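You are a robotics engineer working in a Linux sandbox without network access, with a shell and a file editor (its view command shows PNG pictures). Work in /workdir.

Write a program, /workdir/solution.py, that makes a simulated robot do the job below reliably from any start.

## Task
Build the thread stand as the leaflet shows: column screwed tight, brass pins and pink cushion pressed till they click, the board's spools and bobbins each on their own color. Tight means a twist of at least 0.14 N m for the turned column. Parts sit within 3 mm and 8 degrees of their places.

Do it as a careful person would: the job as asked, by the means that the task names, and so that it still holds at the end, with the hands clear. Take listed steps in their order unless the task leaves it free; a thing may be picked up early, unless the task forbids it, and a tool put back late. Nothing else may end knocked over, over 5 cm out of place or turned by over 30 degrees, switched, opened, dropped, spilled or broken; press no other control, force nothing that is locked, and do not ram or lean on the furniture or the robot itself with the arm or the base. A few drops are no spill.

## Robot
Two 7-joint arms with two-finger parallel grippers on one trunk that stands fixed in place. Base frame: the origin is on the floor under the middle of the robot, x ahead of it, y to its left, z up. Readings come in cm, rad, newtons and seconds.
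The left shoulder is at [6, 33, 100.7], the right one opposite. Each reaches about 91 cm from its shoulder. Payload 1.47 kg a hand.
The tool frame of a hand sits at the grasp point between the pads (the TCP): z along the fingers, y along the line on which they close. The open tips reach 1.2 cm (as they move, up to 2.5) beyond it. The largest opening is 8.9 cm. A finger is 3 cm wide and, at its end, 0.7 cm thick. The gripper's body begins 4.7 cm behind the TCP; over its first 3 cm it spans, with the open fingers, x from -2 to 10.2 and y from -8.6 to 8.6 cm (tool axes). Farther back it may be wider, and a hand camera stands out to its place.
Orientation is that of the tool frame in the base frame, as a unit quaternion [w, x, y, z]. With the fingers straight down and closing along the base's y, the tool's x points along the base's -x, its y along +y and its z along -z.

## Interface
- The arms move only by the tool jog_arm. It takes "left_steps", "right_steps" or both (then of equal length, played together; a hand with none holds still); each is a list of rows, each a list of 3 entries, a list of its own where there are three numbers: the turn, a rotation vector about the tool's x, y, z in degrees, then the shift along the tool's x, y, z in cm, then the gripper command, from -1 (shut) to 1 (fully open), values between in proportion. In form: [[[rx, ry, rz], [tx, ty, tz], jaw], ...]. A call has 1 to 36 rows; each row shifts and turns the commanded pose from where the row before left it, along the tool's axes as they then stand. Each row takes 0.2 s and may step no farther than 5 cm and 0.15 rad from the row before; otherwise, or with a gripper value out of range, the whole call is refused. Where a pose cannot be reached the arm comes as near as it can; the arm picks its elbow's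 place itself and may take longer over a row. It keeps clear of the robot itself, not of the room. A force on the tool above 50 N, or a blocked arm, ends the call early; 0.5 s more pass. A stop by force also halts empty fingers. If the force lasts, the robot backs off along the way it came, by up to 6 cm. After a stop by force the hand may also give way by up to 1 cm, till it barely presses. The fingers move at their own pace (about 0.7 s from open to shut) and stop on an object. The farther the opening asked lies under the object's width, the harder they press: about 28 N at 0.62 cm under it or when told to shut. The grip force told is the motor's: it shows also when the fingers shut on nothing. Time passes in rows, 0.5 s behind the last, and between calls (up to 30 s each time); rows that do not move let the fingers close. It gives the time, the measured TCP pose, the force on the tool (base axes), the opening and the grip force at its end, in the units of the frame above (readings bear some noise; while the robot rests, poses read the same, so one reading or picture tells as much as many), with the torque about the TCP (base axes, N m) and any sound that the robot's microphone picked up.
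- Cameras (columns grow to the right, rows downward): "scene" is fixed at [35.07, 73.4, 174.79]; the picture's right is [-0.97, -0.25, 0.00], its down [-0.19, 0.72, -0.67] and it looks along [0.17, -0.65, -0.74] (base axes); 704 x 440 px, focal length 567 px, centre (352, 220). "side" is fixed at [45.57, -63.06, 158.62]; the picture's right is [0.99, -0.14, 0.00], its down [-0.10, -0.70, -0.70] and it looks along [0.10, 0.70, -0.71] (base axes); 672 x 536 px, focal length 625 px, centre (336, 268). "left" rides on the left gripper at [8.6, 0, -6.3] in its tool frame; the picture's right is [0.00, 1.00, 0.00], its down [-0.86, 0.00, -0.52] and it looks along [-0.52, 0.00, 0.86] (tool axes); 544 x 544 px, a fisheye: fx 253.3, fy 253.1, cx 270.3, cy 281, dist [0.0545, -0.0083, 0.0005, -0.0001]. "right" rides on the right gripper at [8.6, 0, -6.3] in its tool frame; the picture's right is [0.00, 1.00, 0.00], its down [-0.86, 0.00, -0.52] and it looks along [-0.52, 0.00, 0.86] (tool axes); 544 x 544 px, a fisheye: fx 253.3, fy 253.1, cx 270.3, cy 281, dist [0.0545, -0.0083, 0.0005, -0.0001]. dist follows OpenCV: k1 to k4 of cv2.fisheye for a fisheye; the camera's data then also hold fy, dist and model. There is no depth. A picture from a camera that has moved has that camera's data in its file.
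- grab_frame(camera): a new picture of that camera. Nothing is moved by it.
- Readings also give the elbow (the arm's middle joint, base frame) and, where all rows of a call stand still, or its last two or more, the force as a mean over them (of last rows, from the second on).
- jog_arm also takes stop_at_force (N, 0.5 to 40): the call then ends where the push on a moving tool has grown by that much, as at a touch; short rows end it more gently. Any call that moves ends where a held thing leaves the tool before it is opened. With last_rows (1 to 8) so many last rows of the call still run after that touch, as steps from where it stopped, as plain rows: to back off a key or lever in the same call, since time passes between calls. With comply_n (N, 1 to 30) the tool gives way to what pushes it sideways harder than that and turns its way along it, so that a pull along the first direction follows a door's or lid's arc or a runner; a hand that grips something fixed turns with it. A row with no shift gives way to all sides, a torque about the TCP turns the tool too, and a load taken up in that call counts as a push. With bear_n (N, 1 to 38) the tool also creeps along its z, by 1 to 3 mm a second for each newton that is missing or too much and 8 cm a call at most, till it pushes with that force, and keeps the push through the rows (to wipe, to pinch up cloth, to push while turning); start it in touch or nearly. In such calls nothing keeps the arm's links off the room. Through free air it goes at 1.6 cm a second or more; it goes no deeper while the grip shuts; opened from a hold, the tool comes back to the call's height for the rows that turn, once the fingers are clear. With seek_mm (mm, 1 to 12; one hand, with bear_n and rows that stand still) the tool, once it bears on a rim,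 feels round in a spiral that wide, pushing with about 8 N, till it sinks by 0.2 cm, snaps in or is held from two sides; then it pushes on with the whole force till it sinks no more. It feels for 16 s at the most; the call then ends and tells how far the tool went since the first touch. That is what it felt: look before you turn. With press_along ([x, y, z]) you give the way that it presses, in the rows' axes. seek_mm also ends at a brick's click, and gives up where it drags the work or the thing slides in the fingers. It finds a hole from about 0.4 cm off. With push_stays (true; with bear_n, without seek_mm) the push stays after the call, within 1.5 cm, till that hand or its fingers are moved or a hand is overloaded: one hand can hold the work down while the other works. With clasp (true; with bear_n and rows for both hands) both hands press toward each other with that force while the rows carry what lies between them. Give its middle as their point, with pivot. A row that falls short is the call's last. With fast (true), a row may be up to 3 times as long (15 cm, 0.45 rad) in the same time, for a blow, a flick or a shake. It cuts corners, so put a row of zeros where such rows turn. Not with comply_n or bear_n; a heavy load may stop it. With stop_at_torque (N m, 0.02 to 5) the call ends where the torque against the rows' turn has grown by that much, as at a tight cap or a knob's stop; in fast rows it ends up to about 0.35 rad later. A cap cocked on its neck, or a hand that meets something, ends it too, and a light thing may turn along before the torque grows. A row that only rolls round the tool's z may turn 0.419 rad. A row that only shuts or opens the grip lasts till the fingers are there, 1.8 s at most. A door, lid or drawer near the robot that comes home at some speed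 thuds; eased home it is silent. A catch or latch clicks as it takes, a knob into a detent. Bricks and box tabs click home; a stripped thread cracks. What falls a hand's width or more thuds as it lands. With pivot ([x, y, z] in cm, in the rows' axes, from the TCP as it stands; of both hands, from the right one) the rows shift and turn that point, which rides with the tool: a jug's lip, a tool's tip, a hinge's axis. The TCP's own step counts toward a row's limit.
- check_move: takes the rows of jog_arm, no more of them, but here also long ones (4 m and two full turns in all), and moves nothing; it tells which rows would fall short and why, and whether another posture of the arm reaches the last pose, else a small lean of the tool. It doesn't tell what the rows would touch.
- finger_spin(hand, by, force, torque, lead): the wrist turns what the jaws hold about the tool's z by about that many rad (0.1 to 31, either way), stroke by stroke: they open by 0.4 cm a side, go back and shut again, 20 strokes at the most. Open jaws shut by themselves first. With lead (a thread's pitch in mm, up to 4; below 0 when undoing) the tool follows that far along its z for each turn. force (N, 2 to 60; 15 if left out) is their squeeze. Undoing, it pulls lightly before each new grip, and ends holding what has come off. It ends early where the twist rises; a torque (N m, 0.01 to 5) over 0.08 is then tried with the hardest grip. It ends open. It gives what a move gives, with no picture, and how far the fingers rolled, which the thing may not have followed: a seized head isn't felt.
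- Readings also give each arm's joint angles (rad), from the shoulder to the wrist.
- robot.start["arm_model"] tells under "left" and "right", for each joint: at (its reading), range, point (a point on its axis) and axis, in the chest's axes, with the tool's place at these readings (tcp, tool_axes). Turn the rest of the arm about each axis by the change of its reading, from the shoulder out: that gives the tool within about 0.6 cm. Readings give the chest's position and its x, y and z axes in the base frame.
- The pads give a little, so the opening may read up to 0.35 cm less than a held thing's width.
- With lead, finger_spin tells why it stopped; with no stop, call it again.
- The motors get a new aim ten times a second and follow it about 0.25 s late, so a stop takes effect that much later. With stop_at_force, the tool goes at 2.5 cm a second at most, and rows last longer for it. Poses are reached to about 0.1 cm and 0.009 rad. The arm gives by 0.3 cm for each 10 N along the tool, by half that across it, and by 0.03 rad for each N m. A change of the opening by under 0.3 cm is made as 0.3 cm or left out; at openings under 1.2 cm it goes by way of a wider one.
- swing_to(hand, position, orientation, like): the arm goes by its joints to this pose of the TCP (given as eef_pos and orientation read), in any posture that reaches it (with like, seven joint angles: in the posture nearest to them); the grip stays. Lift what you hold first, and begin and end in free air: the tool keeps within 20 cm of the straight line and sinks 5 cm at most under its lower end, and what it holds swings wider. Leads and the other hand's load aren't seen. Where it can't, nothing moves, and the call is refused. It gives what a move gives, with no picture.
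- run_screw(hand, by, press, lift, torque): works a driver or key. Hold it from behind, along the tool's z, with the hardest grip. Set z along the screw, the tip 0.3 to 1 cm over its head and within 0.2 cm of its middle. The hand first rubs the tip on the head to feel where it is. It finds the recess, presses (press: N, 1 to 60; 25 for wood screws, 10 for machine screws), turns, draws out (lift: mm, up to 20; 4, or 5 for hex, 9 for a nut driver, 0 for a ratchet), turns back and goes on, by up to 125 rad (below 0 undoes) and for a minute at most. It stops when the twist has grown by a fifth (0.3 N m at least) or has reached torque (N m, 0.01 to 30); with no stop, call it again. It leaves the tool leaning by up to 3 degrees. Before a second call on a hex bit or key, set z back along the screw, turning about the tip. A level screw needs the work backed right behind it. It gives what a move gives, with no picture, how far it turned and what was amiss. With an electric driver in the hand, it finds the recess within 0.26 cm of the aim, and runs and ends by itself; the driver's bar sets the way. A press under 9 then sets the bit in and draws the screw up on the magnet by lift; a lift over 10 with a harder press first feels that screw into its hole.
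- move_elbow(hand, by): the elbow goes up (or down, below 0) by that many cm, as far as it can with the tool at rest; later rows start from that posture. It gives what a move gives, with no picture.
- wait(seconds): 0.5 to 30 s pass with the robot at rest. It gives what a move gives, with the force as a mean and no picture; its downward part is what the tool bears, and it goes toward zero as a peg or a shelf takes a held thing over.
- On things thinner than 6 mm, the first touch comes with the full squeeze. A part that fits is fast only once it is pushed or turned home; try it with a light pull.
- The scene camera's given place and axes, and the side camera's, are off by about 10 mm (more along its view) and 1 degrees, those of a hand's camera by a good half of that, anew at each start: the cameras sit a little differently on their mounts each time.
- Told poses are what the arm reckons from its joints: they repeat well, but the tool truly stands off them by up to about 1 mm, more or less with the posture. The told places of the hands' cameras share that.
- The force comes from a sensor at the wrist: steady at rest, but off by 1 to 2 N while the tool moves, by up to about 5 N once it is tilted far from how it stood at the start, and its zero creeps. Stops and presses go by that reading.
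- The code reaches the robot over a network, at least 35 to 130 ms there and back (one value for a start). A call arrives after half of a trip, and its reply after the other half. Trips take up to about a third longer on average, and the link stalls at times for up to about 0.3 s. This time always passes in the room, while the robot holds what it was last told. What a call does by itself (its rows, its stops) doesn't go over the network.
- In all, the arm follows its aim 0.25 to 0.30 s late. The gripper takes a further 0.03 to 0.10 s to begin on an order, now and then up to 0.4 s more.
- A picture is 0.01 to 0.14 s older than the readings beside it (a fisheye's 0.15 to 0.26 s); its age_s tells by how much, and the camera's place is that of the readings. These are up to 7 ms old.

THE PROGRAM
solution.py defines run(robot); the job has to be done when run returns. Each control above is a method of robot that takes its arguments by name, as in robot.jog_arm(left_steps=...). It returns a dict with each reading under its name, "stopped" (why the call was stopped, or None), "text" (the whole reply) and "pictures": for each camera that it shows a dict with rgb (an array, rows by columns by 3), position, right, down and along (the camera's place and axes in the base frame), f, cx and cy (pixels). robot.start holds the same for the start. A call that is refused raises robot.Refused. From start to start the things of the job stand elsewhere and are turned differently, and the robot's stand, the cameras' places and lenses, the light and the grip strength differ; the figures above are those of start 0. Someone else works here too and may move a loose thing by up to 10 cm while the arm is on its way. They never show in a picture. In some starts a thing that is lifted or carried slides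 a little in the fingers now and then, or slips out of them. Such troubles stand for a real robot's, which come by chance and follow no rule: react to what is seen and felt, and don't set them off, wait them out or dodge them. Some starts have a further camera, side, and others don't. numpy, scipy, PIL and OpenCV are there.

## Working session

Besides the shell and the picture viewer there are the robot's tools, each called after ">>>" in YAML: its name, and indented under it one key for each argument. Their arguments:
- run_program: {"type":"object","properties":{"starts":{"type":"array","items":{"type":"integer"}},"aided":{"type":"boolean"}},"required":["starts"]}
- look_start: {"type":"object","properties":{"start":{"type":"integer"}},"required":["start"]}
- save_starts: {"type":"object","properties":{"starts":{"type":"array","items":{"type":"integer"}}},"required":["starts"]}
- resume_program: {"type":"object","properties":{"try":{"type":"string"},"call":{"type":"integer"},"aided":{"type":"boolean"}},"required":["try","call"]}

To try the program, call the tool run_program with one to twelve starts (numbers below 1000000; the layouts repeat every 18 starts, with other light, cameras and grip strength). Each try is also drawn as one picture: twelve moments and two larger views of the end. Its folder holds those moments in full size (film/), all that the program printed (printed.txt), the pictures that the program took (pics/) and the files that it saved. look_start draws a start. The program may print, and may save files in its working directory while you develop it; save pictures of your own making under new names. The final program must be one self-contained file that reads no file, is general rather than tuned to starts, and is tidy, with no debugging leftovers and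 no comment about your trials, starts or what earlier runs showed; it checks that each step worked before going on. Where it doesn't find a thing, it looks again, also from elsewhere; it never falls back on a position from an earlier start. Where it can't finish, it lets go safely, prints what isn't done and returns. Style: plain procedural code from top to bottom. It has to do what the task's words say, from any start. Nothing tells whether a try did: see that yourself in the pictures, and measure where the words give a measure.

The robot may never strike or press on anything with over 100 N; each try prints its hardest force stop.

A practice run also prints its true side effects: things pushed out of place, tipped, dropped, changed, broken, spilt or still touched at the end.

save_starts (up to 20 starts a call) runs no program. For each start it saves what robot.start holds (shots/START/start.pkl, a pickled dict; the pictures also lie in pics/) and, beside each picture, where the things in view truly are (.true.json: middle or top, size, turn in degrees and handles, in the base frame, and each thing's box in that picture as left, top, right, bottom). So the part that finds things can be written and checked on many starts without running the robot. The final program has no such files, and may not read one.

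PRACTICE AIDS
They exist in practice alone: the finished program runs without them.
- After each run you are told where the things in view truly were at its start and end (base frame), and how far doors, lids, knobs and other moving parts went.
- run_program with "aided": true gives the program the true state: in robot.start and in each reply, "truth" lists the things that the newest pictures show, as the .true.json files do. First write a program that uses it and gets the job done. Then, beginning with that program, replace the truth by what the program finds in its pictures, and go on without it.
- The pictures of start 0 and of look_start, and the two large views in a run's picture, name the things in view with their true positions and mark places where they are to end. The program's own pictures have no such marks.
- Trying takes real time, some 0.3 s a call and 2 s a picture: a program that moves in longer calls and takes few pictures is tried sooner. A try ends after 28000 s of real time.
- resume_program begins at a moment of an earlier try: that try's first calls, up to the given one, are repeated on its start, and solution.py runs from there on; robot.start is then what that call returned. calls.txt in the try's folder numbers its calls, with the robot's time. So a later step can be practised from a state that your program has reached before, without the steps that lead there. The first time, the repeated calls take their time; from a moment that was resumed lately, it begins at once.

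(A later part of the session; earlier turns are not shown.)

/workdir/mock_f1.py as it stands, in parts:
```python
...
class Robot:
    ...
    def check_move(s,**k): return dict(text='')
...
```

>>> run_program:
  starts: [118,124,125,126,131,134]

```text
start 118: the program ran to its end; ended at 1484 s after 939 calls; force stops 0; side effects: none; picture: runs/035_start118/film.png
truly, at the start (base frame, cm): green wooden spool middle [71.6, 44.6, 87.5], turned 9.0 degrees; green plastic bobbin middle [70.9, 27.4, 87.5], turned 53.0 degrees; red wooden spool middle [76.1, 34.1, 88.9], turned -113.0 degrees; red plastic bobbin middle [54.3, 29.3, 87.5], turned -5.0 degrees; blue wooden spool middle [70.9, 33.6, 88.9], turned 106.0 degrees; blue plastic bobbin middle [52.8, 38.4, 86.9], turned -82.0 degrees; yellow wooden spool middle [65.5, 25.3, 88.9], turned -12.0 degrees; yellow plastic bobbin middle [60.5, 33.5, 87.5], turned -55.0 degrees; cushion collar middle [66.1, -15.4, 87.7], turned -48.0 degrees; turned column middle [71.9, 20.9, 88.3], turned 5.0 degrees; brass pin middle [58.2, -3.5, 90.7], turned -90.0 degrees; brass pin middle [58.2, -8.3, 90.7], turned -90.0 degrees; brass pin middle [58.2, -13.1, 90.7], turned -90.0 degrees; brass pin middle [58.2, -17.9, 90.7], turned -90.0 degrees; pink cushion top middle [66.0, -23.5, 88.9], turned -173.0 degrees; thread stand base middle [64.0, 9.0, 88.5], turned -90.0 degrees
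truly, at the end (base frame, cm): green wooden spool middle [68.0, 4.8, 90.9], turned -67.0 degrees; green plastic bobbin middle [67.9, 4.8, 93.5], turned 31.0 degrees; red wooden spool middle [60.1, 13.2, 90.9], turned -132.0 degrees; red plastic bobbin middle [60.0, 13.2, 93.5], turned -14.0 degrees; blue wooden spool middle [68.2, 13.0, 90.9], turned 122.0 degrees; blue plastic bobbin middle [68.2, 13.0, 93.5], turned 53.0 degrees; yellow wooden spool middle [59.8, 5.1, 90.9], turned 4.0 degrees; yellow plastic bobbin middle [59.8, 5.0, 93.5], turned -79.0 degrees; cushion collar middle [64.0, 9.1, 98.2], turned -26.0 degrees; turned column middle [64.0, 9.0, 94.0], turned -31.0 degrees; brass pin middle [59.8, 5.0, 91.5], turned -164.0 degrees; brass pin middle [68.2, 13.0, 91.5], turned -112.0 degrees; brass pin middle [60.0, 13.2, 91.5], turned -82.0 degrees; brass pin middle [68.0, 4.8, 91.5], turned -90.0 degrees; pink cushion top middle [64.0, 9.0, 100.0], turned -150.0 degrees
The column is screwed in with 0.23 N m.
The thread stand is built.

start 124: the program ran to its end; ended at 1076 s after 568 calls; force stops 0; side effects: none; picture: runs/035_start124/film.png
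truly, at the start (base frame, cm): green wooden spool middle [68.3, 13.0, 88.9], turned 172.0 degrees; green plastic bobbin middle [73.7, 18.1, 87.5], turned -162.0 degrees; red wooden spool middle [54.4, 24.7, 88.9], turned 126.0 degrees; red plastic bobbin middle [67.0, -17.2, 87.5], turned 146.0 degrees; blue wooden spool middle [66.4, 18.2, 88.9], turned 92.0 degrees; blue plastic bobbin middle [65.7, 6.3, 87.5], turned -135.0 degrees; yellow wooden spool middle [59.7, 13.1, 88.9], turned -133.0 degrees; yellow plastic bobbin middle [72.5, 22.4, 87.5], turned 144.0 degrees; cushion collar middle [67.2, -27.6, 87.7], turned 1.0 degrees; turned column middle [61.5, -20.0, 88.3], turned -170.0 degrees; brass pin middle [58.2, -18.5, 90.7], turned -90.0 degrees; brass pin middle [58.2, -23.3, 90.7], turned -90.0 degrees; brass pin middle [58.2, -28.1, 90.7], turned -90.0 degrees; brass pin middle [58.2, -32.9, 90.7], turned -90.0 degrees; pink cushion top middle [64.8, -37.3, 88.9], turned 5.0 degrees
truly, at the end (base frame, cm): green wooden spool middle [68.2, -10.2, 90.9], turned 156.0 degrees; green plastic bobbin middle [68.1, -10.2, 93.5], turned 175.0 degrees; red wooden spool middle [60.0, -1.9, 90.9], turned 105.0 degrees; red plastic bobbin middle [60.0, -1.8, 93.5], turned 137.0 degrees; blue wooden spool middle [68.2, -2.0, 90.9], turned 40.0 degrees; blue plastic bobbin middle [68.2, -2.0, 93.5], turned -142.0 degrees; yellow wooden spool middle [59.9, -10.0, 90.9], turned -147.0 degrees; yellow plastic bobbin middle [59.9, -9.9, 93.5], turned 125.0 degrees; cushion collar middle [64.1, -6.0, 98.2], turned 24.0 degrees; turned column middle [64.0, -6.0, 94.0], turned 173.0 degrees; brass pin middle [68.2, -2.0, 91.5], turned -74.0 degrees; brass pin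 middle [60.0, -1.8, 91.5], turned -105.0 degrees; brass pin middle [59.9, -10.0, 91.5], turned -74.0 degrees; brass pin middle [68.1, -10.2, 91.5], turned -90.0 degrees; pink cushion top middle [64.0, -6.0, 100.0], turned 35.0 degrees
The column is screwed in with 0.21 N m.
The thread stand is built.

start 125: the program ran to its end; ended at 1108 s after 597 calls; force stops 0; side effects: none; picture: runs/035_start125/film.png
truly, at the start (base frame, cm): green wooden spool middle [49.4, 21.7, 88.9], turned 48.0 degrees; green plastic bobbin middle [60.3, 16.5, 87.5], turned -157.0 degrees; red wooden spool middle [73.7, 24.5, 88.0], turned 45.0 degrees; red plastic bobbin middle [47.5, -14.2, 86.9], turned 86.0 degrees; blue wooden spool middle [64.9, 29.0, 88.9], turned -25.0 degrees; blue plastic bobbin middle [73.5, 30.6, 86.6], turned 18.0 degrees; yellow wooden spool middle [45.9, 2.7, 87.5], turned -90.0 degrees; yellow plastic bobbin middle [60.5, 23.7, 87.5], turned 80.0 degrees; cushion collar middle [48.0, -21.5, 87.4], turned -1.0 degrees; turned column middle [64.4, 11.2, 88.3], turned -22.0 degrees; brass pin middle [53.2, -13.5, 90.7], turned -90.0 degrees; brass pin middle [53.2, -18.3, 90.7], turned -90.0 degrees; brass pin middle [53.2, -23.1, 90.7], turned -90.0 degrees; brass pin middle [53.2, -27.9, 90.7], turned -90.0 degrees; pink cushion top middle [60.5, -23.8, 88.9], turned 43.0 degrees; thread stand base middle [59.0, -1.0, 88.5], turned -90.0 degrees
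truly, at the end (base frame, cm): green wooden spool middle [63.1, -5.1, 90.9], turned 90.0 degrees; green plastic bobbin middle [63.0, -5.1, 93.5], turned -64.0 degrees; red wooden spool middle [55.0, 3.3, 90.9], turned 75.0 degrees; red plastic bobbin middle [55.0, 3.2, 93.5], turned 145.0 degrees; blue wooden spool middle [63.2, 3.0, 90.9], turned -14.0 degrees; blue plastic bobbin middle [63.2, 3.0, 93.5], turned -3.0 degrees; yellow wooden spool middle [54.8, -5.1, 90.9], turned 104.0 degrees; yellow plastic bobbin middle [54.8, -5.0, 93.5], turned 87.0 degrees; cushion collar middle [59.0, -0.9, 98.2], turned 19.0 degrees; turned column middle [59.0, -1.0, 94.0], turned 37.0 degrees; brass pin middle [63.2, 3.0, 91.5], turned -52.0 degrees; brass pin middle [63.0, -5.1, 91.5], turned -105.0 degrees; brass pin middle [55.0, 3.2, 91.5], turned -105.0 degrees; brass pin middle [54.8, -5.0, 91.5], turned 40.0 degrees; pink cushion top middle [59.0, -1.0, 100.0], turned 66.0 degrees
The column is screwed in with 0.21 N m.
The pin has slipped out of the fingers.
The pin has slipped out of the fingers.
The thread stand is built.

start 126: the program ran to its end; ended at 1042 s after 554 calls; force stops 0; side effects: none; picture: runs/035_start126/film.png
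truly, at the start (base frame, cm): green wooden spool middle [65.0, 20.0, 88.9], turned -103.0 degrees; green plastic bobbin middle [72.3, 27.8, 86.6], turned -14.0 degrees; red wooden spool middle [56.4, 36.1, 87.5], turned 177.0 degrees; red plastic bobbin middle [57.2, -15.4, 87.5], turned -61.0 degrees; blue wooden spool middle [53.8, 24.4, 88.9], turned 176.0 degrees; blue plastic bobbin middle [59.3, 10.4, 87.5], turned 39.0 degrees; yellow wooden spool middle [53.6, 16.7, 88.9], turned 145.0 degrees; yellow plastic bobbin middle [73.0, 22.3, 86.9], turned -90.0 degrees; cushion collar middle [62.0, -28.2, 87.7], turned 138.0 degrees; turned column middle [48.5, -11.1, 88.0], turned -43.0 degrees; brass pin middle [53.2, -13.5, 90.7], turned -90.0 degrees; brass pin middle [53.2, -18.3, 90.7], turned -90.0 degrees; brass pin middle [53.2, -23.1, 90.7], turned -90.0 degrees; brass pin middle [53.2, -27.9, 90.7], turned -90.0 degrees; pink cushion top middle [70.1, -28.1, 88.9], turned -10.0 degrees; thread stand base middle [59.0, -1.0, 88.5], turned -90.0 degrees
truly, at the end (base frame, cm): green wooden spool middle [63.1, -5.1, 90.9], turned -87.0 degrees; green plastic bobbin middle [63.1, -5.1, 93.5], turned -45.0 degrees; red wooden spool middle [55.1, 3.2, 90.9], turned 171.0 degrees; red plastic bobbin middle [55.0, 3.1, 93.5], turned -53.0 degrees; blue wooden spool middle [63.2, 3.0, 90.9], turned -155.0 degrees; blue plastic bobbin middle [63.2, 3.0, 93.5], turned 32.0 degrees; yellow wooden spool middle [54.9, -5.0, 90.9], turned 175.0 degrees; yellow plastic bobbin middle [54.9, -5.0, 93.5], turned 127.0 degrees; cushion collar middle [59.1, -1.0, 98.2], turned 168.0 degrees; turned column middle [59.0, -1.0, 94.0], turned 23.0 degrees; brass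 pin middle [54.9, -5.0, 91.6], turned -83.0 degrees; brass pin middle [63.2, 3.0, 91.5], turned -74.0 degrees; brass pin middle [63.1, -5.1, 91.5], turned -105.0 degrees; brass pin middle [55.0, 3.2, 91.5], turned -90.0 degrees; pink cushion top middle [59.0, -1.0, 100.0], turned 35.0 degrees
The column is screwed in with 0.20 N m.
The thread stand is built.

start 131: the program ran to its end; ended at 938 s after 500 calls; force stops 0; side effects: none; picture: runs/035_start131/film.png
truly, at the start (base frame, cm): green wooden spool middle [57.0, 36.2, 88.9], turned -145.0 degrees; green plastic bobbin middle [48.3, 3.2, 87.0], turned -43.0 degrees; red wooden spool middle [63.6, 40.5, 87.5], turned 166.0 degrees; red plastic bobbin middle [68.0, 28.7, 87.5], turned -116.0 degrees; blue wooden spool middle [59.0, 28.0, 88.9], turned 44.0 degrees; blue plastic bobbin middle [53.9, 23.3, 87.5], turned 39.0 degrees; yellow wooden spool middle [51.0, 36.3, 88.9], turned 86.0 degrees; yellow plastic bobbin middle [47.3, 22.2, 86.9], turned -97.0 degrees; cushion collar middle [58.8, -16.4, 87.7], turned 119.0 degrees; turned column middle [57.8, -24.5, 88.3], turned -35.0 degrees; brass pin middle [53.2, -8.5, 90.7], turned -90.0 degrees; brass pin middle [53.2, -13.3, 90.7], turned -90.0 degrees; brass pin middle [53.2, -18.1, 90.7], turned -90.0 degrees; brass pin middle [53.2, -22.9, 90.7], turned -90.0 degrees; pink cushion top middle [69.6, -23.6, 88.9], turned -8.0 degrees; thread stand base middle [59.0, 4.0, 88.5], turned -90.0 degrees
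truly, at the end (base frame, cm): green wooden spool middle [63.1, -0.1, 90.9], turned -159.0 degrees; green plastic bobbin middle [63.0, -0.2, 93.5], turned -173.0 degrees; red wooden spool middle [55.0, 8.3, 90.9], turned 69.0 degrees; red plastic bobbin middle [54.9, 8.2, 93.5], turned -137.0 degrees; blue wooden spool middle [63.3, 8.1, 90.9], turned 58.0 degrees; blue plastic bobbin middle [63.2, 8.0, 93.5], turned 32.0 degrees; yellow wooden spool middle [54.8, 0.0, 90.9], turned 100.0 degrees; yellow plastic bobbin middle [54.8, 0.0, 93.5], turned -175.0 degrees; cushion collar middle [59.0, 4.1, 98.2], turned 134.0 degrees; turned column middle [59.0, 4.0, 94.0], turned 43.0 degrees; brass pin middle [63.2, 8.0, 91.5], turned -44.0 degrees; brass pin middle [63.0, -0.2, 91.5], turned -90.0 degrees; brass pin middle [55.0, 8.2, 91.5], turned -104.0 degrees; brass pin middle [54.8, 0.0, 91.5], turned -68.0 degrees; pink cushion top middle [59.0, 4.0, 100.0], turned 0.0 degrees
The column is screwed in with 0.20 N m.
The thread stand is built.

start 134: the program ran to its end; ended at 1251 s after 711 calls; force stops 0; side effects: none; picture: runs/035_start134/film.png
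truly, at the start (base frame, cm): green wooden spool middle [74.9, 30.1, 87.5], turned -104.0 degrees; green plastic bobbin middle [57.9, 11.6, 87.5], turned 79.0 degrees; red wooden spool middle [45.9, 30.6, 87.5], turned -84.0 degrees; red plastic bobbin middle [67.6, 29.5, 87.5], turned -30.0 degrees; blue wooden spool middle [55.2, 30.3, 88.9], turned -99.0 degrees; blue plastic bobbin middle [59.6, 28.3, 87.5], turned 167.0 degrees; yellow wooden spool middle [57.5, 20.0, 88.9], turned -47.0 degrees; yellow plastic bobbin middle [48.4, 21.1, 87.0], turned 26.0 degrees; cushion collar middle [48.0, -32.1, 87.4], turned 6.0 degrees; turned column middle [65.2, -15.2, 88.3], turned -173.0 degrees; brass pin middle [53.2, -13.5, 90.7], turned -90.0 degrees; brass pin middle [53.2, -18.3, 90.7], turned -90.0 degrees; brass pin middle [53.2, -23.1, 90.7], turned -90.0 degrees; brass pin middle [53.2, -27.9, 90.7], turned -90.0 degrees; pink cushion top middle [61.3, -33.4, 88.9], turned -118.0 degrees
truly, at the end (base frame, cm): green wooden spool middle [63.0, -5.2, 90.9], turned -153.0 degrees; green plastic bobbin middle [63.0, -5.1, 93.5], turned 20.0 degrees; red wooden spool middle [55.0, 3.3, 90.9], turned 176.0 degrees; red plastic bobbin middle [55.0, 3.2, 93.5], turned -43.0 degrees; blue wooden spool middle [63.3, 3.1, 90.9], turned -92.0 degrees; blue plastic bobbin middle [63.2, 3.1, 93.5], turned 138.0 degrees; yellow wooden spool middle [54.9, -5.0, 90.9], turned -21.0 degrees; yellow plastic bobbin middle [54.9, -5.0, 93.5], turned 30.0 degrees; cushion collar middle [59.0, -1.0, 98.2], turned 35.0 degrees; turned column middle [59.0, -1.0, 94.0], turned 173.0 degrees; brass pin middle [55.0, 3.2, 91.5], turned -105.0 degrees; brass pin middle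 [63.2, 3.1, 91.5], turned -75.0 degrees; brass pin middle [54.8, -5.0, 91.5], turned 174.0 degrees; brass pin middle [63.0, -5.1, 91.5], turned -90.0 degrees; pink cushion top middle [59.0, -1.0, 100.0], turned -91.0 degrees
The column is screwed in with 0.20 N m.
The red bobbin has slipped out of the fingers.
The cushion has slipped out of the fingers.
The thread stand is built.
```

```bash
cd /workdir && cmp solution.py final2.py && echo same; ls runs/035_start118; ls runs/035_start118/pics/*.png | sed 's#.*/##; s/.png//; s/_left/L/; s/_right/R/' | tr '\n' ' '; echo; head -3 runs/035_start118/calls.txt | cut -c1-250
```

```text
same
calls.txt
film
film.png
pics
printed.txt
solution.py
000L 000R 000_scene 000_side 007L 010L 014L 018L 021L 034L 038L 041L 044L 048L 054R 058R 062R 066R 069R 073R 076R 079R 083R 086R 093L 096L 100L 104L 107L 111L 116L 119L 123L 126L 130L 133L 138L 141L 144L 150R 154R 157R 161R 164R 167R 174L 184L 187L 195L 204L 207L 210L 214L 218L 272L 275L 278L 314L 401R 404R 407R 410R 413R 418L 422L 425L 429L 464L 479L 544R 547R 551R 554R 557R 560R 563R 566R 569R 572R 576R 581L 617R 649L 652L 655L 658L 661L 664L 667L 670L 673L 676L 679L 682L 685L 688L 692L 697R 700R 703R 706R 709R 712R 715R 718R 721R 724R 727R 730R 734R 737R 740R 745L 748L 751L 755L 783L 791L 800L 803L 812L 820L 823L 829L 838L 841L 850L 858L 861L 868L 876L 879L 886L 894L 897L 904L 913L 916L 923L 931L 937L 940L 943L 950R 958R 967R 970R 977R 
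1 0.1 s check_move
2 7.1 s jog_arm
3 7.2 s check_move
```

View /workdir/runs/035_start118/film.png

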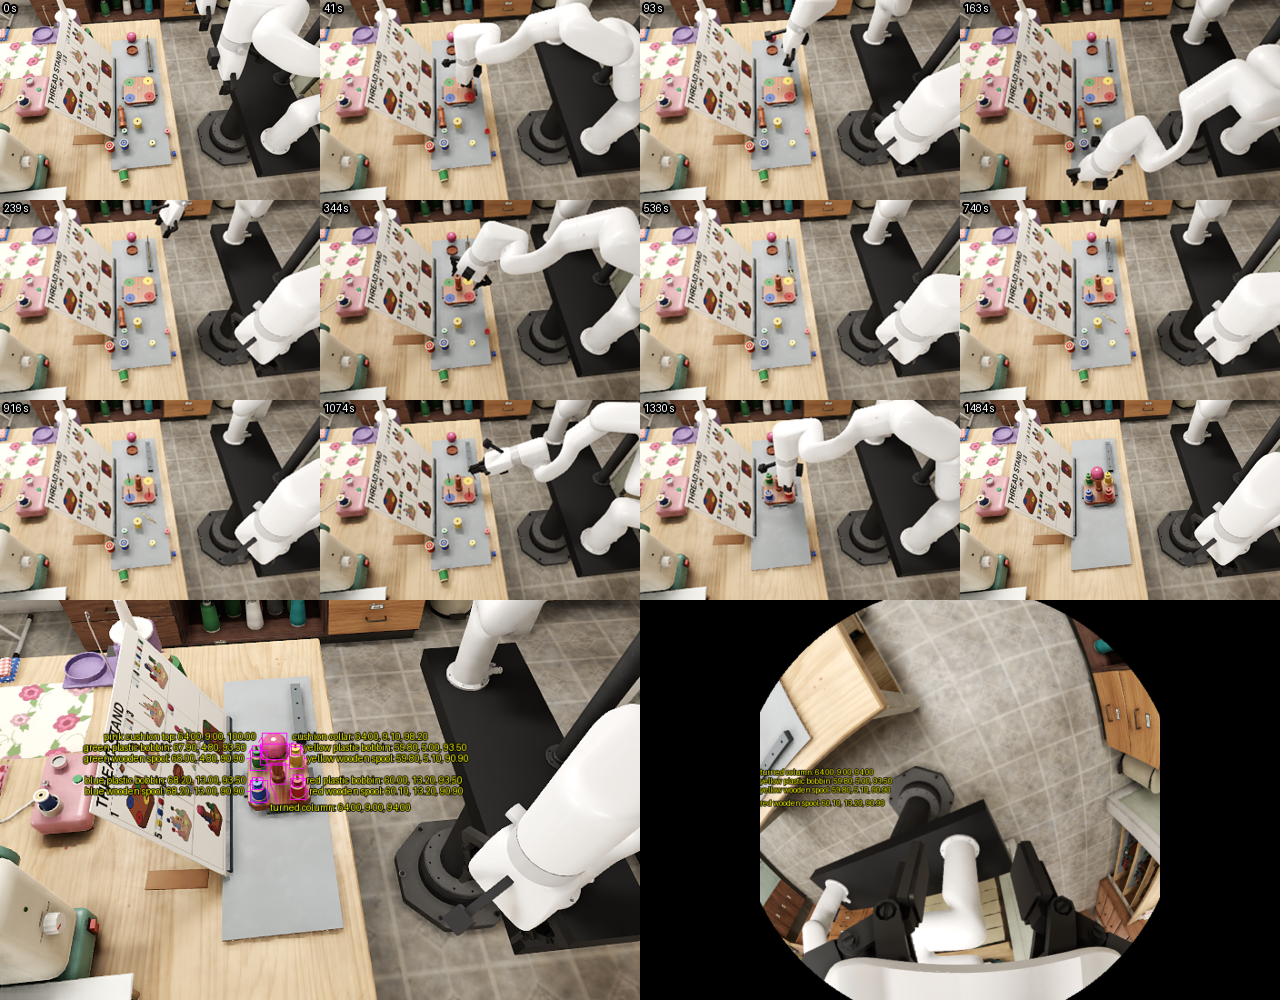

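```bash
cd /workdir && python - <<'EOF'
import cv2,numpy as np
names='278_left 314_left 401_right 429_left 464_left 479_left 544_right 581_left 617_right 652_left 745_left 755_left'.split()
ims=[cv2.putText(cv2.resize(cv2.imread(f'runs/035_start118/pics/{n}.png')[60:480,60:480],(380,380)),n,(5,20),0,.7,(0,255,255),2) for n in names]
cv2.imwrite('v/a.png',np.vstack([np.hstack(ims[i:i+4]) for i in range(0,12,4)]))
EOF
awk 'NR>=262 && NR<=640 {n=$4; if(n!=p){printf "%s%s ", (c>1?"x"c" ":""), $1":"substr(n,1,4)"@"int($2); c=0}; c++; p=n}' runs/035_start118/calls.txt | sed 's/[0-9]*:chec@[0-9]* //g' | cut -c1-2500; wc -l runs/035_start118/calls.txt
```

```text
x4 266:jog_@493 x8 275:jog_@500 276:grab@500 277:jog_@503 x4 x48 329:jog_@523 x24 354:jog_@528 x3 358:jog_@535 360:jog_@540 361:grab@540 363:jog_@543 364:grab@543 366:jog_@545 367:grab@545 369:jog_@547 370:grab@547 372:jog_@551 373:grab@551 375:jog_@557 377:jog_@563 378:grab@563 380:jog_@568 381:grab@568 383:jog_@573 384:grab@573 385:jog_@578 387:jog_@582 388:grab@582 389:jog_@583 x5 395:jog_@599 x21 417:jog_@641 x4 421:grab@648 x13 435:jog_@665 436:grab@665 437:jog_@666 x4 442:jog_@680 x17 x37 496:jog_@730 498:jog_@735 499:grab@735 501:jog_@738 502:grab@738 504:jog_@740 505:grab@740 507:jog_@742 508:grab@742 510:jog_@745 511:grab@745 513:jog_@755 514:grab@755 516:jog_@760 517:grab@760 519:jog_@764 520:grab@764 522:jog_@773 523:grab@773 525:jog_@777 526:grab@777 528:jog_@782 529:grab@782 531:jog_@791 533:jog_@798 534:grab@798 535:jog_@799 x5 541:jog_@814 x23 565:jog_@856 x2 568:jog_@862 569:grab@862 570:jog_@865 x4 575:jog_@877 x20 596:jog_@916 598:jog_@920 599:grab@920 601:jog_@923 602:grab@923 604:jog_@925 605:grab@925 607:jog_@927 608:grab@927 610:jog_@930 611:grab@930 613:jog_@934 614:grab@934 616:jog_@936 617:grab@936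 619:jog_@939 620:grab@939 622:jog_@942 623:grab@942 625:jog_@944 626:grab@944 628:jog_@947 629:grab@948 631:jog_@953 632:grab@953 634:jog_@958 635:grab@958 637:jog_@963 638:grab@963 640:jog_@967 
939 runs/035_start118/calls.txt
```

View /workdir/v/a.png

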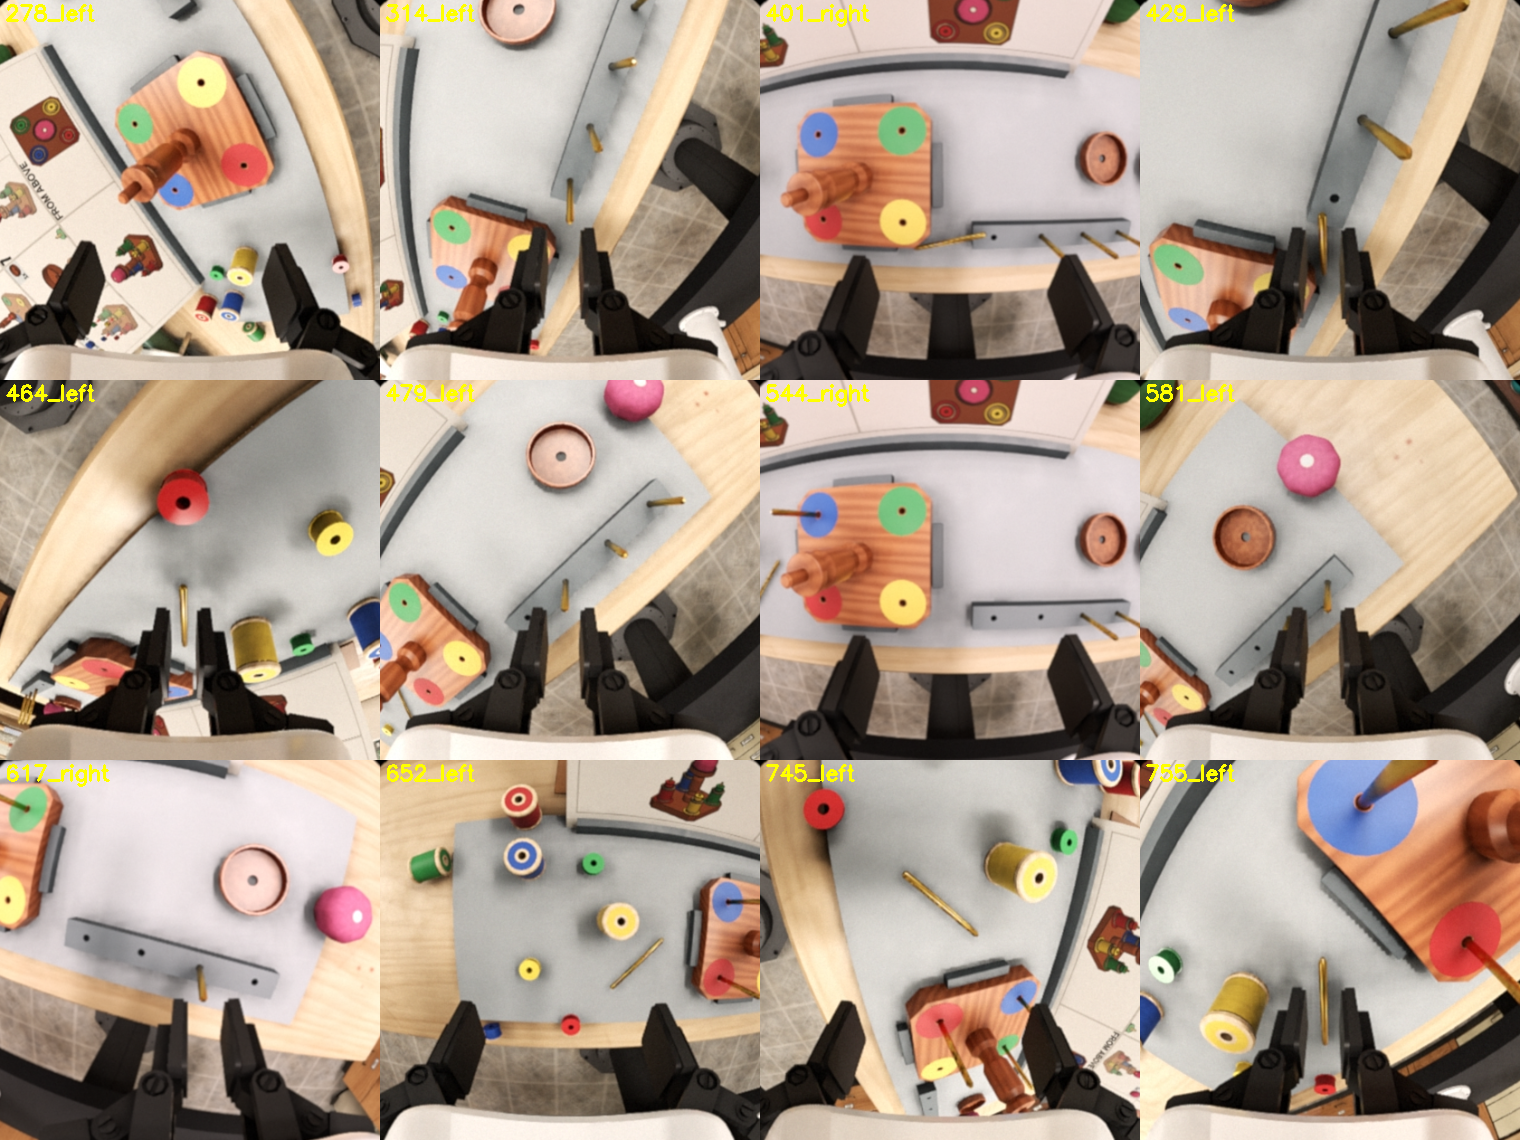

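```bash
cd /workdir && sed -n 95,394p src/b_hand.py
```

```text
def poses_at(job, hand, coords):
    positions = coords[..., :3]
    yaw = coords[..., 5] + bearing(job, hand, positions)
    lean = np.concatenate([coords[..., 3:5], 0 * coords[..., :1]], axis=-1)
    return positions, turn(lean) @ turn(yaw[..., None] * UP) @ FINGERS_DOWN


def comfort(job, hand, positions, frames, rise):
    """How well the arm can take these poses and rise from them; -inf where it cannot."""
    coords = coordinates(job, hand, positions, frames)
    reach = np.minimum(reach_margin(job, hand, positions, frames),
                       reach_margin(job, hand, positions + rise * UP, frames))
    lean, roll = np.degrees(np.hypot(coords[:, 3], coords[:, 4])), np.degrees(np.abs(coords[:, 5]))
    score = 0.3 * np.minimum(reach, 2.5) - (lean / 60) ** 2 - 0.4 * (roll / 140) ** 2
    return np.where((reach > 0.6) & (roll < 145), score, -np.inf)


# ---------------------------------------------------------------- moving

def call(job, control, **arguments):
    reply = getattr(job["robot"], control)(**arguments)
    job["reading"] = reply
    job["heard"] += str(reply.get("heard", ""))
    for hand, load in job["load"].items():
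        if load and job["jaw"][hand] == -1 and width_of(job, hand) < 0.4 * load["width"]:
            print(f"The {name_of(load)} has slipped out of the fingers.")
            job["load"][hand] = None
    return reply


def side_of(hand):
    return 1 if hand == "left" else -1


def pose_of(job, hand):
    w, x, y, z = job["reading"][hand + "_orientation"]
    return job["reading"][hand + "_eef_pos"] - job["offset"][hand], Rotation.from_quat([x, y, z, w]).as_matrix()


def present(job, hand):
    """The hand's coordinates; the wrist's joints tell on which side a roll near a half turn lies."""
    coords, joints = coordinates(job, hand, *pose_of(job, hand)), job["reading"][hand + "_joint angles"]
    coords[5] += 2 * np.pi * np.round(((joints[4] + joints[6]) * side_of(hand) - coords[5]) / (2 * np.pi))
    return coords


def width_of(job, hand):
    return job["reading"][hand + "_width"]


def force_on(job, hand):
    return np.array(job["reading"].get(hand + "_mean force", job["reading"][hand + "_force"]))


def rows_through(job, hand, positions, frames):
    """The rows that lead from the present pose through these poses."""
    position, frame = pose_of(job, hand)
    rows = []
    for next_position, next_frame in zip(positions, frames):
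        rotation = Rotation.from_matrix(frame.T @ next_frame).as_rotvec(degrees=True)
        rows.append([rotation.tolist(), ((next_position - position) @ frame).tolist(), job["jaw"][hand]])
        position, frame = next_position, next_frame
    return rows


def still_rows(job, hand, count):
    return [[[0, 0, 0], [0, 0, 0], job["jaw"][hand]] for _ in range(count)]


def cut_up(rotation, offset, jaw):
    """A row in as many pieces as the robot's limits demand."""
    count = 1 + int(max(np.linalg.norm(rotation) / 8.5, np.linalg.norm(offset) / 4.9))
    piece = np.divide(rotation, count)
    return [[piece.tolist(), (offset @ turn(np.radians(piece) * i) / count).tolist(), jaw] for i in range(count)]


def jog(job, hand, rows, **options):
    """Plays rows; returns why they were stopped, or None."""
    rows = [piece for row in rows for piece in cut_up(*row)]
    for i in range(0, len(rows), 36):
        stopped = call(job, "jog_arm", **{hand + "_steps": rows[i:i + 36]}, **options)["stopped"]
        if stopped:
            return stopped
    return None


def steady_force(job, hand):
    jog(job, hand, still_rows(job, hand, 3))
    return force_on(job, hand)


def shift(job, hand, offset, step=1.0, rest=0, **options):
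    """Moves the tool along a straight line without turning it, then rests for so many rows."""
    count = max(1, int(np.ceil(np.linalg.norm(offset) / step)))
    row = [[0, 0, 0], (np.asarray(offset) @ pose_of(job, hand)[1] / count).tolist(), job["jaw"][hand]]
    return jog(job, hand, [row] * count + still_rows(job, hand, rest), **options)


def set_opening(job, hand, width):
    job["jaw"][hand] = float(np.clip(width / 4.44 - 1, -1, 1))
    jog(job, hand, still_rows(job, hand, 1))


def spread(waypoints, step, step_angle):
    """Coordinates along the straight stretches between waypoints, without the first."""
    coords = []
    for a, b in zip(waypoints, waypoints[1:]):
        distance = np.linalg.norm(b[:3] - a[:3])
        angle = np.linalg.norm(b[3:] - a[3:]) + distance / 40
        count = int(np.ceil(max(distance / step, angle / step_angle, 1e-6)))
        coords += [a + (b - a) * (i + 1) / count for i in range(count)]
    return np.array(coords)


def move_straight(job, hand, position, frame, step=2.0, **options):
    ends = [present(job, hand), coordinates(job, hand, position, frame)]
    return jog(job, hand, rows_through(job, hand, *poses_at(job, hand, spread(ends, step, 0.13))), **options)


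def settle_at(job, hand, position, frame, **options):
    """Goes to a nearby pose and corrects what the joints' steps leave over."""
    stopped = move_straight(job, hand, position, frame, **options)
    for _ in range(2):
        if stopped or np.linalg.norm(pose_of(job, hand)[0] - position) < 0.08:
            break
        stopped = move_straight(job, hand, position, frame, **options)
    return stopped


def way_out(job, hand, position, frame, width, load=None):
    """The end of a short straight way from a pose into free air, or None."""
    balls = np.concatenate([hand_balls(width)] + ([part_balls(load)] if load else []))
    back, upward = -frame[:, 2], UP if load else unit(UP - frame[:, 1] * frame[2, 1])
    ways = [back, unit(back + upward), upward][::-1 if load else 1]
    ways += [unit(back + side * frame[:, 0]) for side in (0.5, -0.5)]
    for room, way in itertools.product((1.3, 0.6), ways):
        positions = position + np.arange(0, 10.1, 0.3)[:, None] * way
        frames = np.tile(frame, (len(positions), 1, 1))
        clear = ball_clearance(job, positions, frames, balls, other_parts(job, load))
        passable = (clear > min(clear[0], 0.2) - 0.08) & (reach_margin(job, hand, positions, frames) > 0.4)
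        free = np.flatnonzero(np.logical_and.accumulate(passable) & (clear > room))
        if len(free):
            return positions[max(free[free <= free[0] + (SAG / 0.6 if load else 0)][-1], 1)]
    return None


def withdraw(job, hand):
    """Takes the hand, and its load with it, straight out into free air."""
    position, frame = pose_of(job, hand)
    end = way_out(job, hand, position, frame, width_of(job, hand), job["load"][hand])
    move_straight(job, hand, position + 3 * UP if end is None else end, frame, step=0.8, stop_at_force=25)


def high_route(job, hand, rng, start, goal, boldness):
    """Random waypoints that rise, cross and come down again."""
    first, last = start.copy(), goal.copy()
    level = min(start[2], goal[2]) + rng.uniform(0, 8 + 14 * boldness)
    for point in (first, last):
        choice = rng.random()
        if choice < 0.25:
            point[:3] -= poses_at(job, hand, point)[1][:, 2] * rng.uniform(2, 8)
        elif choice < 0.4 * boldness + 0.25:
            point[:3] += unit(rng.normal((-0.5, 0, 0.5), (1, 1, 0.4))) * rng.uniform(2, 10)
        else:
            point[2] = max(point[2], level - rng.uniform(0, 8) * rng.integers(2))
    via = first + (last - first) * rng.uniform(0.1, 0.9)
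    if rng.random() < 0.7:
        via[2] = max(via[2], level)
        via[:2] += rng.normal((-4, 0), 5) * boldness
        via[3:] = first[3:] + (last[3:] - first[3:]) * rng.random(3)
        heading = bearing(job, hand, via[:3])
        via[3:5] += np.array([np.sin(heading), -np.cos(heading)]) * rng.uniform(0, 0.6) * boldness
    return np.array([start, first, via, (via + last) / 2, last, goal])


def low_route(rng, start, goal, boldness):
    """Random waypoints that stay low till they are next to the goal, and rise only there."""
    first, near = start.copy(), goal.copy()
    first[2] += rng.uniform(0, 6) * boldness
    near[:3] += turn(rng.normal(0, 0.4) * UP) @ unit((start - goal)[:3] * (1, 1, 0)) * rng.uniform(4, 20)
    above = near.copy()
    above[:2] += (goal - near)[:2] * rng.uniform(0, 0.7)
    near[2] = min(first[2] + rng.uniform(0, 4) * boldness, goal[2])
    near[3:] += (start - goal)[3:] * rng.uniform(0, 1) * rng.integers(2)
    via = first + (near - first) * rng.uniform(0.2, 0.8)
    via[:2] += rng.normal((3, 0), 4) * boldness
    return np.array([start, first, via, near, above, goal])


def routes(job, hand, start, goal, loaded):
    """Waypoint lists from start to goal: first the short ones, and with a load those low and far from the edge."""
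    rng = np.random.default_rng(0)
    boldness = np.minimum(np.linspace(0, 2, 400), 1)
    found = [np.linspace(start, goal, 6)] + [high_route(job, hand, rng, start, goal, value) for value in boldness]
    found = np.array(found + [low_route(rng, start, goal, value) for value in boldness if loaded])
    steps, middles = np.diff(found, axis=1), (found[:, 1:, :3] + found[:, :-1, :3]) / 2
    cost = np.linalg.norm(steps[..., :3], axis=2) + 4 * np.linalg.norm(steps[..., 3:], axis=2)
    if loaded:
        height, outward = middles[..., 2] - min(start[2], goal[2]), np.maximum(2 - in_stand(job, middles)[..., 0], 0)
        cost += (height + 0.5) * (0.6 * np.linalg.norm(steps[..., :2], axis=2) + 0.06 * outward * cost)
    return found[np.argsort(cost.sum(axis=1))]


def in_reach(job, hand, positions, frames):
    """Asks the robot whether the arm can follow these poses."""
    keep = np.unique(np.linspace(len(positions) - 1, 0, min(30, len(positions))).round().astype(int))
    rows = rows_through(job, hand, positions[keep], frames[keep])
    return "fall short" not in job["robot"].check_move(**{hand + "_steps": rows})["text"]


def find_route(job, hand, position, frame, width):
    """Coordinates of a way to this pose on which the hand and its load touch nothing, or None."""
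    load = job["load"][hand]
    start, goal = present(job, hand), coordinates(job, hand, position, frame)
    ends = hand_clearance(job, *poses_at(job, hand, np.array([start, goal])), width, load)
    refusals = 0
    for room, waypoints in itertools.product((1.3, 0.6), routes(job, hand, start, goal, load is not None)):
        coords = spread(waypoints, 1.0, 0.07)
        positions, frames = poses_at(job, hand, coords)
        if reach_margin(job, hand, positions, frames).min() < 0.3:
            continue
        if load:
            carried = in_stand(job, positions + frames @ middle_of(load))[:, 0]
            if carried.min() < min(carried[0], carried[-1], BOARD[0][0] + 3) - 0.3:
                continue
        needed = np.minimum.reduce([ends[0] - 0.15 + 0.2 * np.linalg.norm(positions - start[:3], axis=1),
                                    ends[1] - 0.15 + 0.2 * np.linalg.norm(positions - goal[:3], axis=1),
                                    np.full(len(coords), room)])
        if any((hand_clearance(job, positions[i::4], frames[i::4], width, load) < needed[i::4]).any()
               for i in range(4)):
            continue
        if wrist_clearance(job, positions, frames).min() < 0:
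            continue
        if in_reach(job, hand, positions, frames):
            return waypoints
        refusals += 1
        if refusals > 5:
            break
    return None


def follow_route(job, hand, position, frame, opening=None):
    """Takes the hand to a pose through free air; an empty hand may change its opening on the way."""
    width = width_of(job, hand)
    if opening is not None and opening < width - 0.3 and width > 8:
        set_opening(job, hand, opening)
        width = opening
    waypoints = find_route(job, hand, position, frame, width if opening is None else max(width, opening))
    if waypoints is None:
        return False
    if opening is not None:
        job["jaw"][hand] = float(np.clip(opening / 4.44 - 1, -1, 1))
    load = job["load"][hand]
    coords = spread(waypoints, CARRY_STEPS.get(load["kind"], 2.0) if load else 3.5, 0.135)
    stopped = jog(job, hand, rows_through(job, hand, *poses_at(job, hand, coords)) + still_rows(job, hand, 2))
    return not stopped and np.linalg.norm(pose_of(job, hand)[0] - position) < 1.0


def parked_pose(job, hand):
    return poses_at(job, hand, np.array([36, 48 * side_of(hand), 112, 0, 0, 0.0]))


def is_wound(job, hand):
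    """Whether an empty hand's wrist has flipped or its upper arm has rolled so far that the joints lack room."""
    joints = job["reading"][hand + "_joint angles"]
    return job["load"][hand] is None and (abs(joints[2]) > 2 or (abs(joints[4]) > 1.6 and joints[5] < 0))


def unwind(job, hand):
    """Takes the hand aside and there swings the arm into its plain posture."""
    position, frame = parked_pose(job, hand)
    for kept in ((1, 1, 1), (0, 0, 1), (0, 0, 0)):
        if follow_route(job, hand, *poses_at(job, hand, np.r_[position, present(job, hand)[3:] * kept])):
            x, y, z, w = Rotation.from_matrix(frame).as_quat()
            with contextlib.suppress(job["robot"].Refused):
                call(job, "swing_to", hand=hand, position=position.tolist(), orientation=[w, x, y, z],
                     like=PLAIN_POSTURE)
                return


def travel(job, hand, position, frame, opening=None):
    """Follows a route to a pose; an arm that has wound itself up is unwound and sent again."""
    for _ in range(2):
        if is_wound(job, hand):
            unwind(job, hand)
        arrived = follow_route(job, hand, position, frame, opening)
        if not is_wound(job, hand):
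            break
    return arrived


def park(job, hand):
    position, frame = parked_pose(job, hand)
    return np.linalg.norm(pose_of(job, hand)[0] - position) < 1 or travel(job, hand, position, frame)


def give_way_to(job, hand):
    return park(job, HANDS[1 - HANDS.index(hand)])
```

```bash
cd /workdir && cat src/x_resume.py; sed -n 1,93p src/x_debug.py | cut -c1-220; cat pl.sh; cat lg.py
```

```text
import os as _os
def build(job):
    run,n=open('/workdir/resume.txt').read().split()[:2]; n=int(n)
    s=[s for s in _pickle.load(open('/workdir/runs/%s/shots.pkl'%run,'rb')) if s['n']<=n][-1]
    job.update(_pickle.loads(s['job'])); _N[0]=n
    jog(job,'left',still_rows(job,'left',1))
    for p in job['parts']: p['searches']=0
    exec(open('/workdir/resume.txt').read().split('\n',1)[1],globals(),dict(job=job))
def new_job(robot):
    robot.start.setdefault('arm_model',dict(left=dict(point=[[6,33,0]]),right=dict(point=[[6,-33,0]])))
    robot.start.setdefault('chest position',[0,0,100.7])
    _J['stack']=[]; _J['job']=_new_job(_Robot(robot)); return _J['job']


# ======================================================== DEV ONLY
import time as _time, pickle as _pickle, traceback as _tb
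np.set_printoptions(precision=2, suppress=True, linewidth=200)
_LOG=open('log.txt','w'); _D=[0]; _J={}; _N=[0]; _SHOTS=[]; _T0=_time.time()
def log(*a):
    j=_J.get('job'); print('%4d %6.1f'%(_N[0],j['reading']['time'] if j else 0),' '*_D[0],*a,file=_LOG,flush=True)
def _short(v):
    j=_J.get('job')
    if isinstance(v,dict) and 'robot' in v: return ''
    if isinstance(v,dict) and 'score' in v: return 'plan(%s %s %.1f w%.2f+%.1f slant %d lean %d roll %d %s)'%(v['hand'],name_of(v['part']),v['score'],v['width'],v['opening']-v['width'],np.degrees(np.arctan2(v['part']['ax
    if isinstance(v,dict) and 'kind' in v: return name_of(v)+(' %s %s'%(in_stand(j,middle_of(v)),v['axis']) if 'foot' in v else '')+(' m%.2f c%.2f'%(v['match'],v.get('cover',9)) if 'match' in v else '')
    if isinstance(v,dict): return '{}'
    if isinstance(v,(list,tuple)): return '[%d]'%len(v)+(_short(v[0]) if len(v) and isinstance(v[0],dict) and 'score' in v[0] else '')
    if isinstance(v,np.ndarray): return str(v) if v.size<7 else ''
    if isinstance(v,float): return '%.2f'%v
    return str(v)
def _trace(name,enter=True,only_fail=False):
    f=globals()[name]
    def g(*a,**k):
        if enter: log('>',name,*[_short(x) for x in a])
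        _D[0]+=1; _J.setdefault('stack',[]).append(name)
        try: r=f(*a,**k)
        finally: _D[0]-=1; _J['stack'].pop()
        if not only_fail or r is None or r is False: log('<',name,*([] if enter else [_short(x) for x in a]),'=',_short(r))
        return r
    globals()[name]=g
class _Robot:
    def __init__(s,r): s.r=r; s.start=r.start; s.Refused=r.Refused
    def __getattr__(s,n):
        def f(**k):
            _N[0]+=1; r=getattr(s.r,n)(**k)
            if n=='grab_frame':
                j=_J['job']; h=k['camera']; _J['truth']=r.get('truth')
                p=dict(r['pictures'][h]); p['jpg']=cv2.imencode('.jpg',p.pop('rgb'),[cv2.IMWRITE_JPEG_QUALITY,97,cv2.IMWRITE_JPEG_SAMPLING_FACTOR,cv2.IMWRITE_JPEG_SAMPLING_FACTOR_444])[1]
                p.update(hand=h,n=_N[0],stack=list(_J['stack']),tool=pose_of(j,h),width=width_of(j,h),truth=r.get('truth'),job=_pickle.dumps({a:b for a,b in j.items() if a not in('robot','reading')})); _SHOTS.append(p)
            elif n!='check_move':
                h=k.get('hand') or ('left' if 'left_steps' in k else 'right'); st=_J['stack'][-1] if _J['stack'] else ''
                if r.get('heard') or (r['stopped'] and st not in('tap',)) or st in('press','slide_down','twist_home','touch'):
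                    log('  .',st,np.array(r[h+'_eef_pos']),'F',np.array(r[h+'_force']),'T',np.array(r[h+'_wrist_torque']),'w',r[h+'_width'],r[h+'_gripper_force'],r.get('heard',''),(r['stopped'] or '').split(': ')[-1][:60
                if 'short' in r['text']: log('  SHORT',[l for l in r['text'].split('\n') if 'short' in l])
            return r
        return f
def _true_error(part):
    ts=[t for t in truth_parts(_J.get('truth') or []) if name_of(t)==name_of(part)]
    if not ts: return ''
    t=min(ts,key=lambda t:np.linalg.norm(middle_of(t)-middle_of(part)))
    return 'true-est %s tilt %.0f'%(middle_of(t)-middle_of(part),angle_between(t['axis'],UP))
_new_job=new_job
def new_job(robot):
    _J['stack']=[]; _J['job']=_new_job(_Robot(robot)); return _J['job']
_tap=tap
def tap(job,hand,start,frame,*a):
    n=_N[0]; _J['stack'].append('tap'); r=_tap(job,hand,start,frame,*a); _J['stack'].pop()
    log('tap aim',start-_J['home'],'end',r-_J['home'],'F',np.array(job['reading'][hand+'_force'])-_J['f0'],'' if job['reading']['stopped'] else 'free','again%d'%(_N[0]-n-2)*(_N[0]-n>2)); return r
_feel=feel_in
def feel_in(job,hand,home,frame,seat):
    _J['home']=home; _J['f0']=force_on(job,hand); log('lean %d'%angle_between(frame[:,2],-UP),'x',frame[:,0]); return _feel(job,hand,home,frame,seat)
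_fl=feel_length
def feel_length(job,hand,home,frame,seat):
    _J['home']=home; _J['f0']=force_on(job,hand); r=_fl(job,hand,home,frame,seat); log('longer',None if r is None else (r-home)[2]); return r
_check=has_slid
def has_slid(job,hand):
    a=held_part(job,hand); r=_check(job,hand)
    b=held_part(job,hand); log('hold',job['load'][hand]['foot'],job['load'][hand]['axis'],'SLID %s %.1f'%(middle_of(b)-middle_of(a),angle_between(a['axis'],b['axis'])) if r else '',_true_error(b)); return r
_fos=found_on_seat
def found_on_seat(job,views,part):
    r=_fos(job,views,part); log('on seat',name_of(part),len(views),r,_true_error(placed(part,part['seat']['foot'],UP))); return r
_gb=get_bearings
def get_bearings(job,hand):
    r=_gb(job,hand); log('bearings',hand,job.get('base'),job['mount'][hand],job['offset'][hand]); return r
for _n in 'unwind search look_closer pick seat_part set_down screw_tight press feel_in slide_down touch click_home twist_home has_slid let_go'.split(): _trace(_n)
for _n in 'locate next_plan refit_base do_step'.split(): _trace(_n,False)
for _n in 'travel way_out hover reach_around'.split(): _trace(_n,False,True)
_sa=seen_again
def seen_again(job,views,part,*a,**k):
    r=_sa(job,views,part,*a,**k)
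    if r is None or _J['stack'][-1]!='forget_moved': log('seen_again',_short(part),'->',None if r is None else '%s m%.2f c%.2f %s'%(middle_of(r)-middle_of(part),r['match'],r['cover'],_true_error(r)))
    return r
_fm=forget_moved
def forget_moved(*a):
    _J['stack'].append('forget_moved'); r=_fm(*a); _J['stack'].pop(); return r
_fr=follow_route
def follow_route(job,hand,*a):
    r=_fr(job,hand,*a); J=np.array(job['reading'][hand+'_joint angles'])
    if abs(J[4])>1.3 or abs(J[2])>1.7 or J[5]<-.2: log('joints',hand,J,'loaded' if job['load'][hand] else '')
    return r
_run=run
def run(robot):
    try: _run(robot)
    except Exception: log(_tb.format_exc()); print('CRASH',_tb.format_exc()[-400:])
    log('end; real %.0f s'%(_time.time()-_T0)); _pickle.dump(_SHOTS,open('shots.pkl','wb'))
python lg.py $1 ${2:-100} | grep -E "PRACT|pick|locate|next_plan|left the|> set_down|taps|snap|on seat .* True|click_home =|longer|CRASH|Error" | sed -E 's/locate (\[[0-9]+\]).* = /locate \1 /; s/\. press.*snap/snap/; s/(longer -?[0-9]\.[0-9]{2}).*/\1/' | cut -c1-110
# compact log view: lg.py RUN [from] [to]   (call numbers)
import sys,glob,re
run=sys.argv[1]; a=int(sys.argv[2]) if len(sys.argv)>2 else 0; b=int(sys.argv[3]) if len(sys.argv)>3 else 99999
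taps=[]; hov=0; last=''
for l in open(glob.glob('/workdir/runs/%s/log.txt'%run)[0]):
    m=re.match(r'\s*(\d+)\s+([\d.]+)\s+(.*)',l)
    if not m: print(l.rstrip()[:150]); continue
    n,t,s=int(m[1]),m[2],re.sub(r'\s+',' ',m[3]).replace('[ ','[')
    if not a<=n<=b: continue
    if s.startswith('tap aim'): taps.append(re.search(r'end (\[.*?\])',s)[1]); continue
    if s.startswith('< feel_in'): print(n,'taps',len(taps),taps[-1:] and taps[-1],s[9:]); taps=[]; continue
    if s.startswith('< hover'): hov+=1; continue
    if hov: print('  hover None x',hov); hov=0
    if re.match(r'> (has_slid|feel_in|slide_down|let_go|seat_part|press|twist_home|touch)|< (has_slid|let_go|press|pick = True|seat_part = True|refit|do_step|next_plan.*plan\()|lean |\. (twist_home|slide_down|touch)',s) and 'left the' not in s: continue
    if s.startswith('. press') and 'snap' not in s and 'left the' not in s: continue
    if s.startswith('< locate') and n<90 and 'None' not in s: continue
    print(n,s[:150])
```

```bash
cd /workdir && sed -n '272,283p;455,461p' runs/035_start118/calls.txt | tr '\n' ';'; cat > solution.py <<'EOF'
import numpy as np
from scipy.spatial.transform import Rotation
np.set_printoptions(precision=2,suppress=True)
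def run(robot):
    r=robot.start
    for h in ('left','right'): print(h,np.array(r[h+'_eef_pos']),np.array(r[h+'_joint angles']),r[h+'_elbow'])
    w,x,y,z=r['left_orientation']; F=Rotation.from_quat([x,y,z,w]).as_matrix(); print(F)
    for d,rot in (((0,0,0.1),0),((0,0,2),0),((3,3,2),0),((10,16,5),0),((0,0,1),20),((0,0,1),-20)):
        print(d,rot,robot.check_move(left_steps=[[[0,0,rot/3],(np.array(d)@F/3).tolist(),-1]]*3)['text'][:500])
EOF
```

```text
272 496.4 s check_move;273 498.6 s check_move;274 498.7 s check_move;275 500.7 s jog_arm;276 500.8 s grab_frame;277 503.9 s jog_arm;278 504.7 s jog_arm;279 505.7 s jog_arm;280 506.9 s jog_arm;281 508.0 s check_move;282 508.2 s check_move;283 508.3 s check_move;455 703.9 s jog_arm;456 705.1 s jog_arm;457 706.6 s jog_arm;458 709.1 s jog_arm;459 711.4 s check_move;460 711.5 s check_move;461 711.6 s check_move;
```

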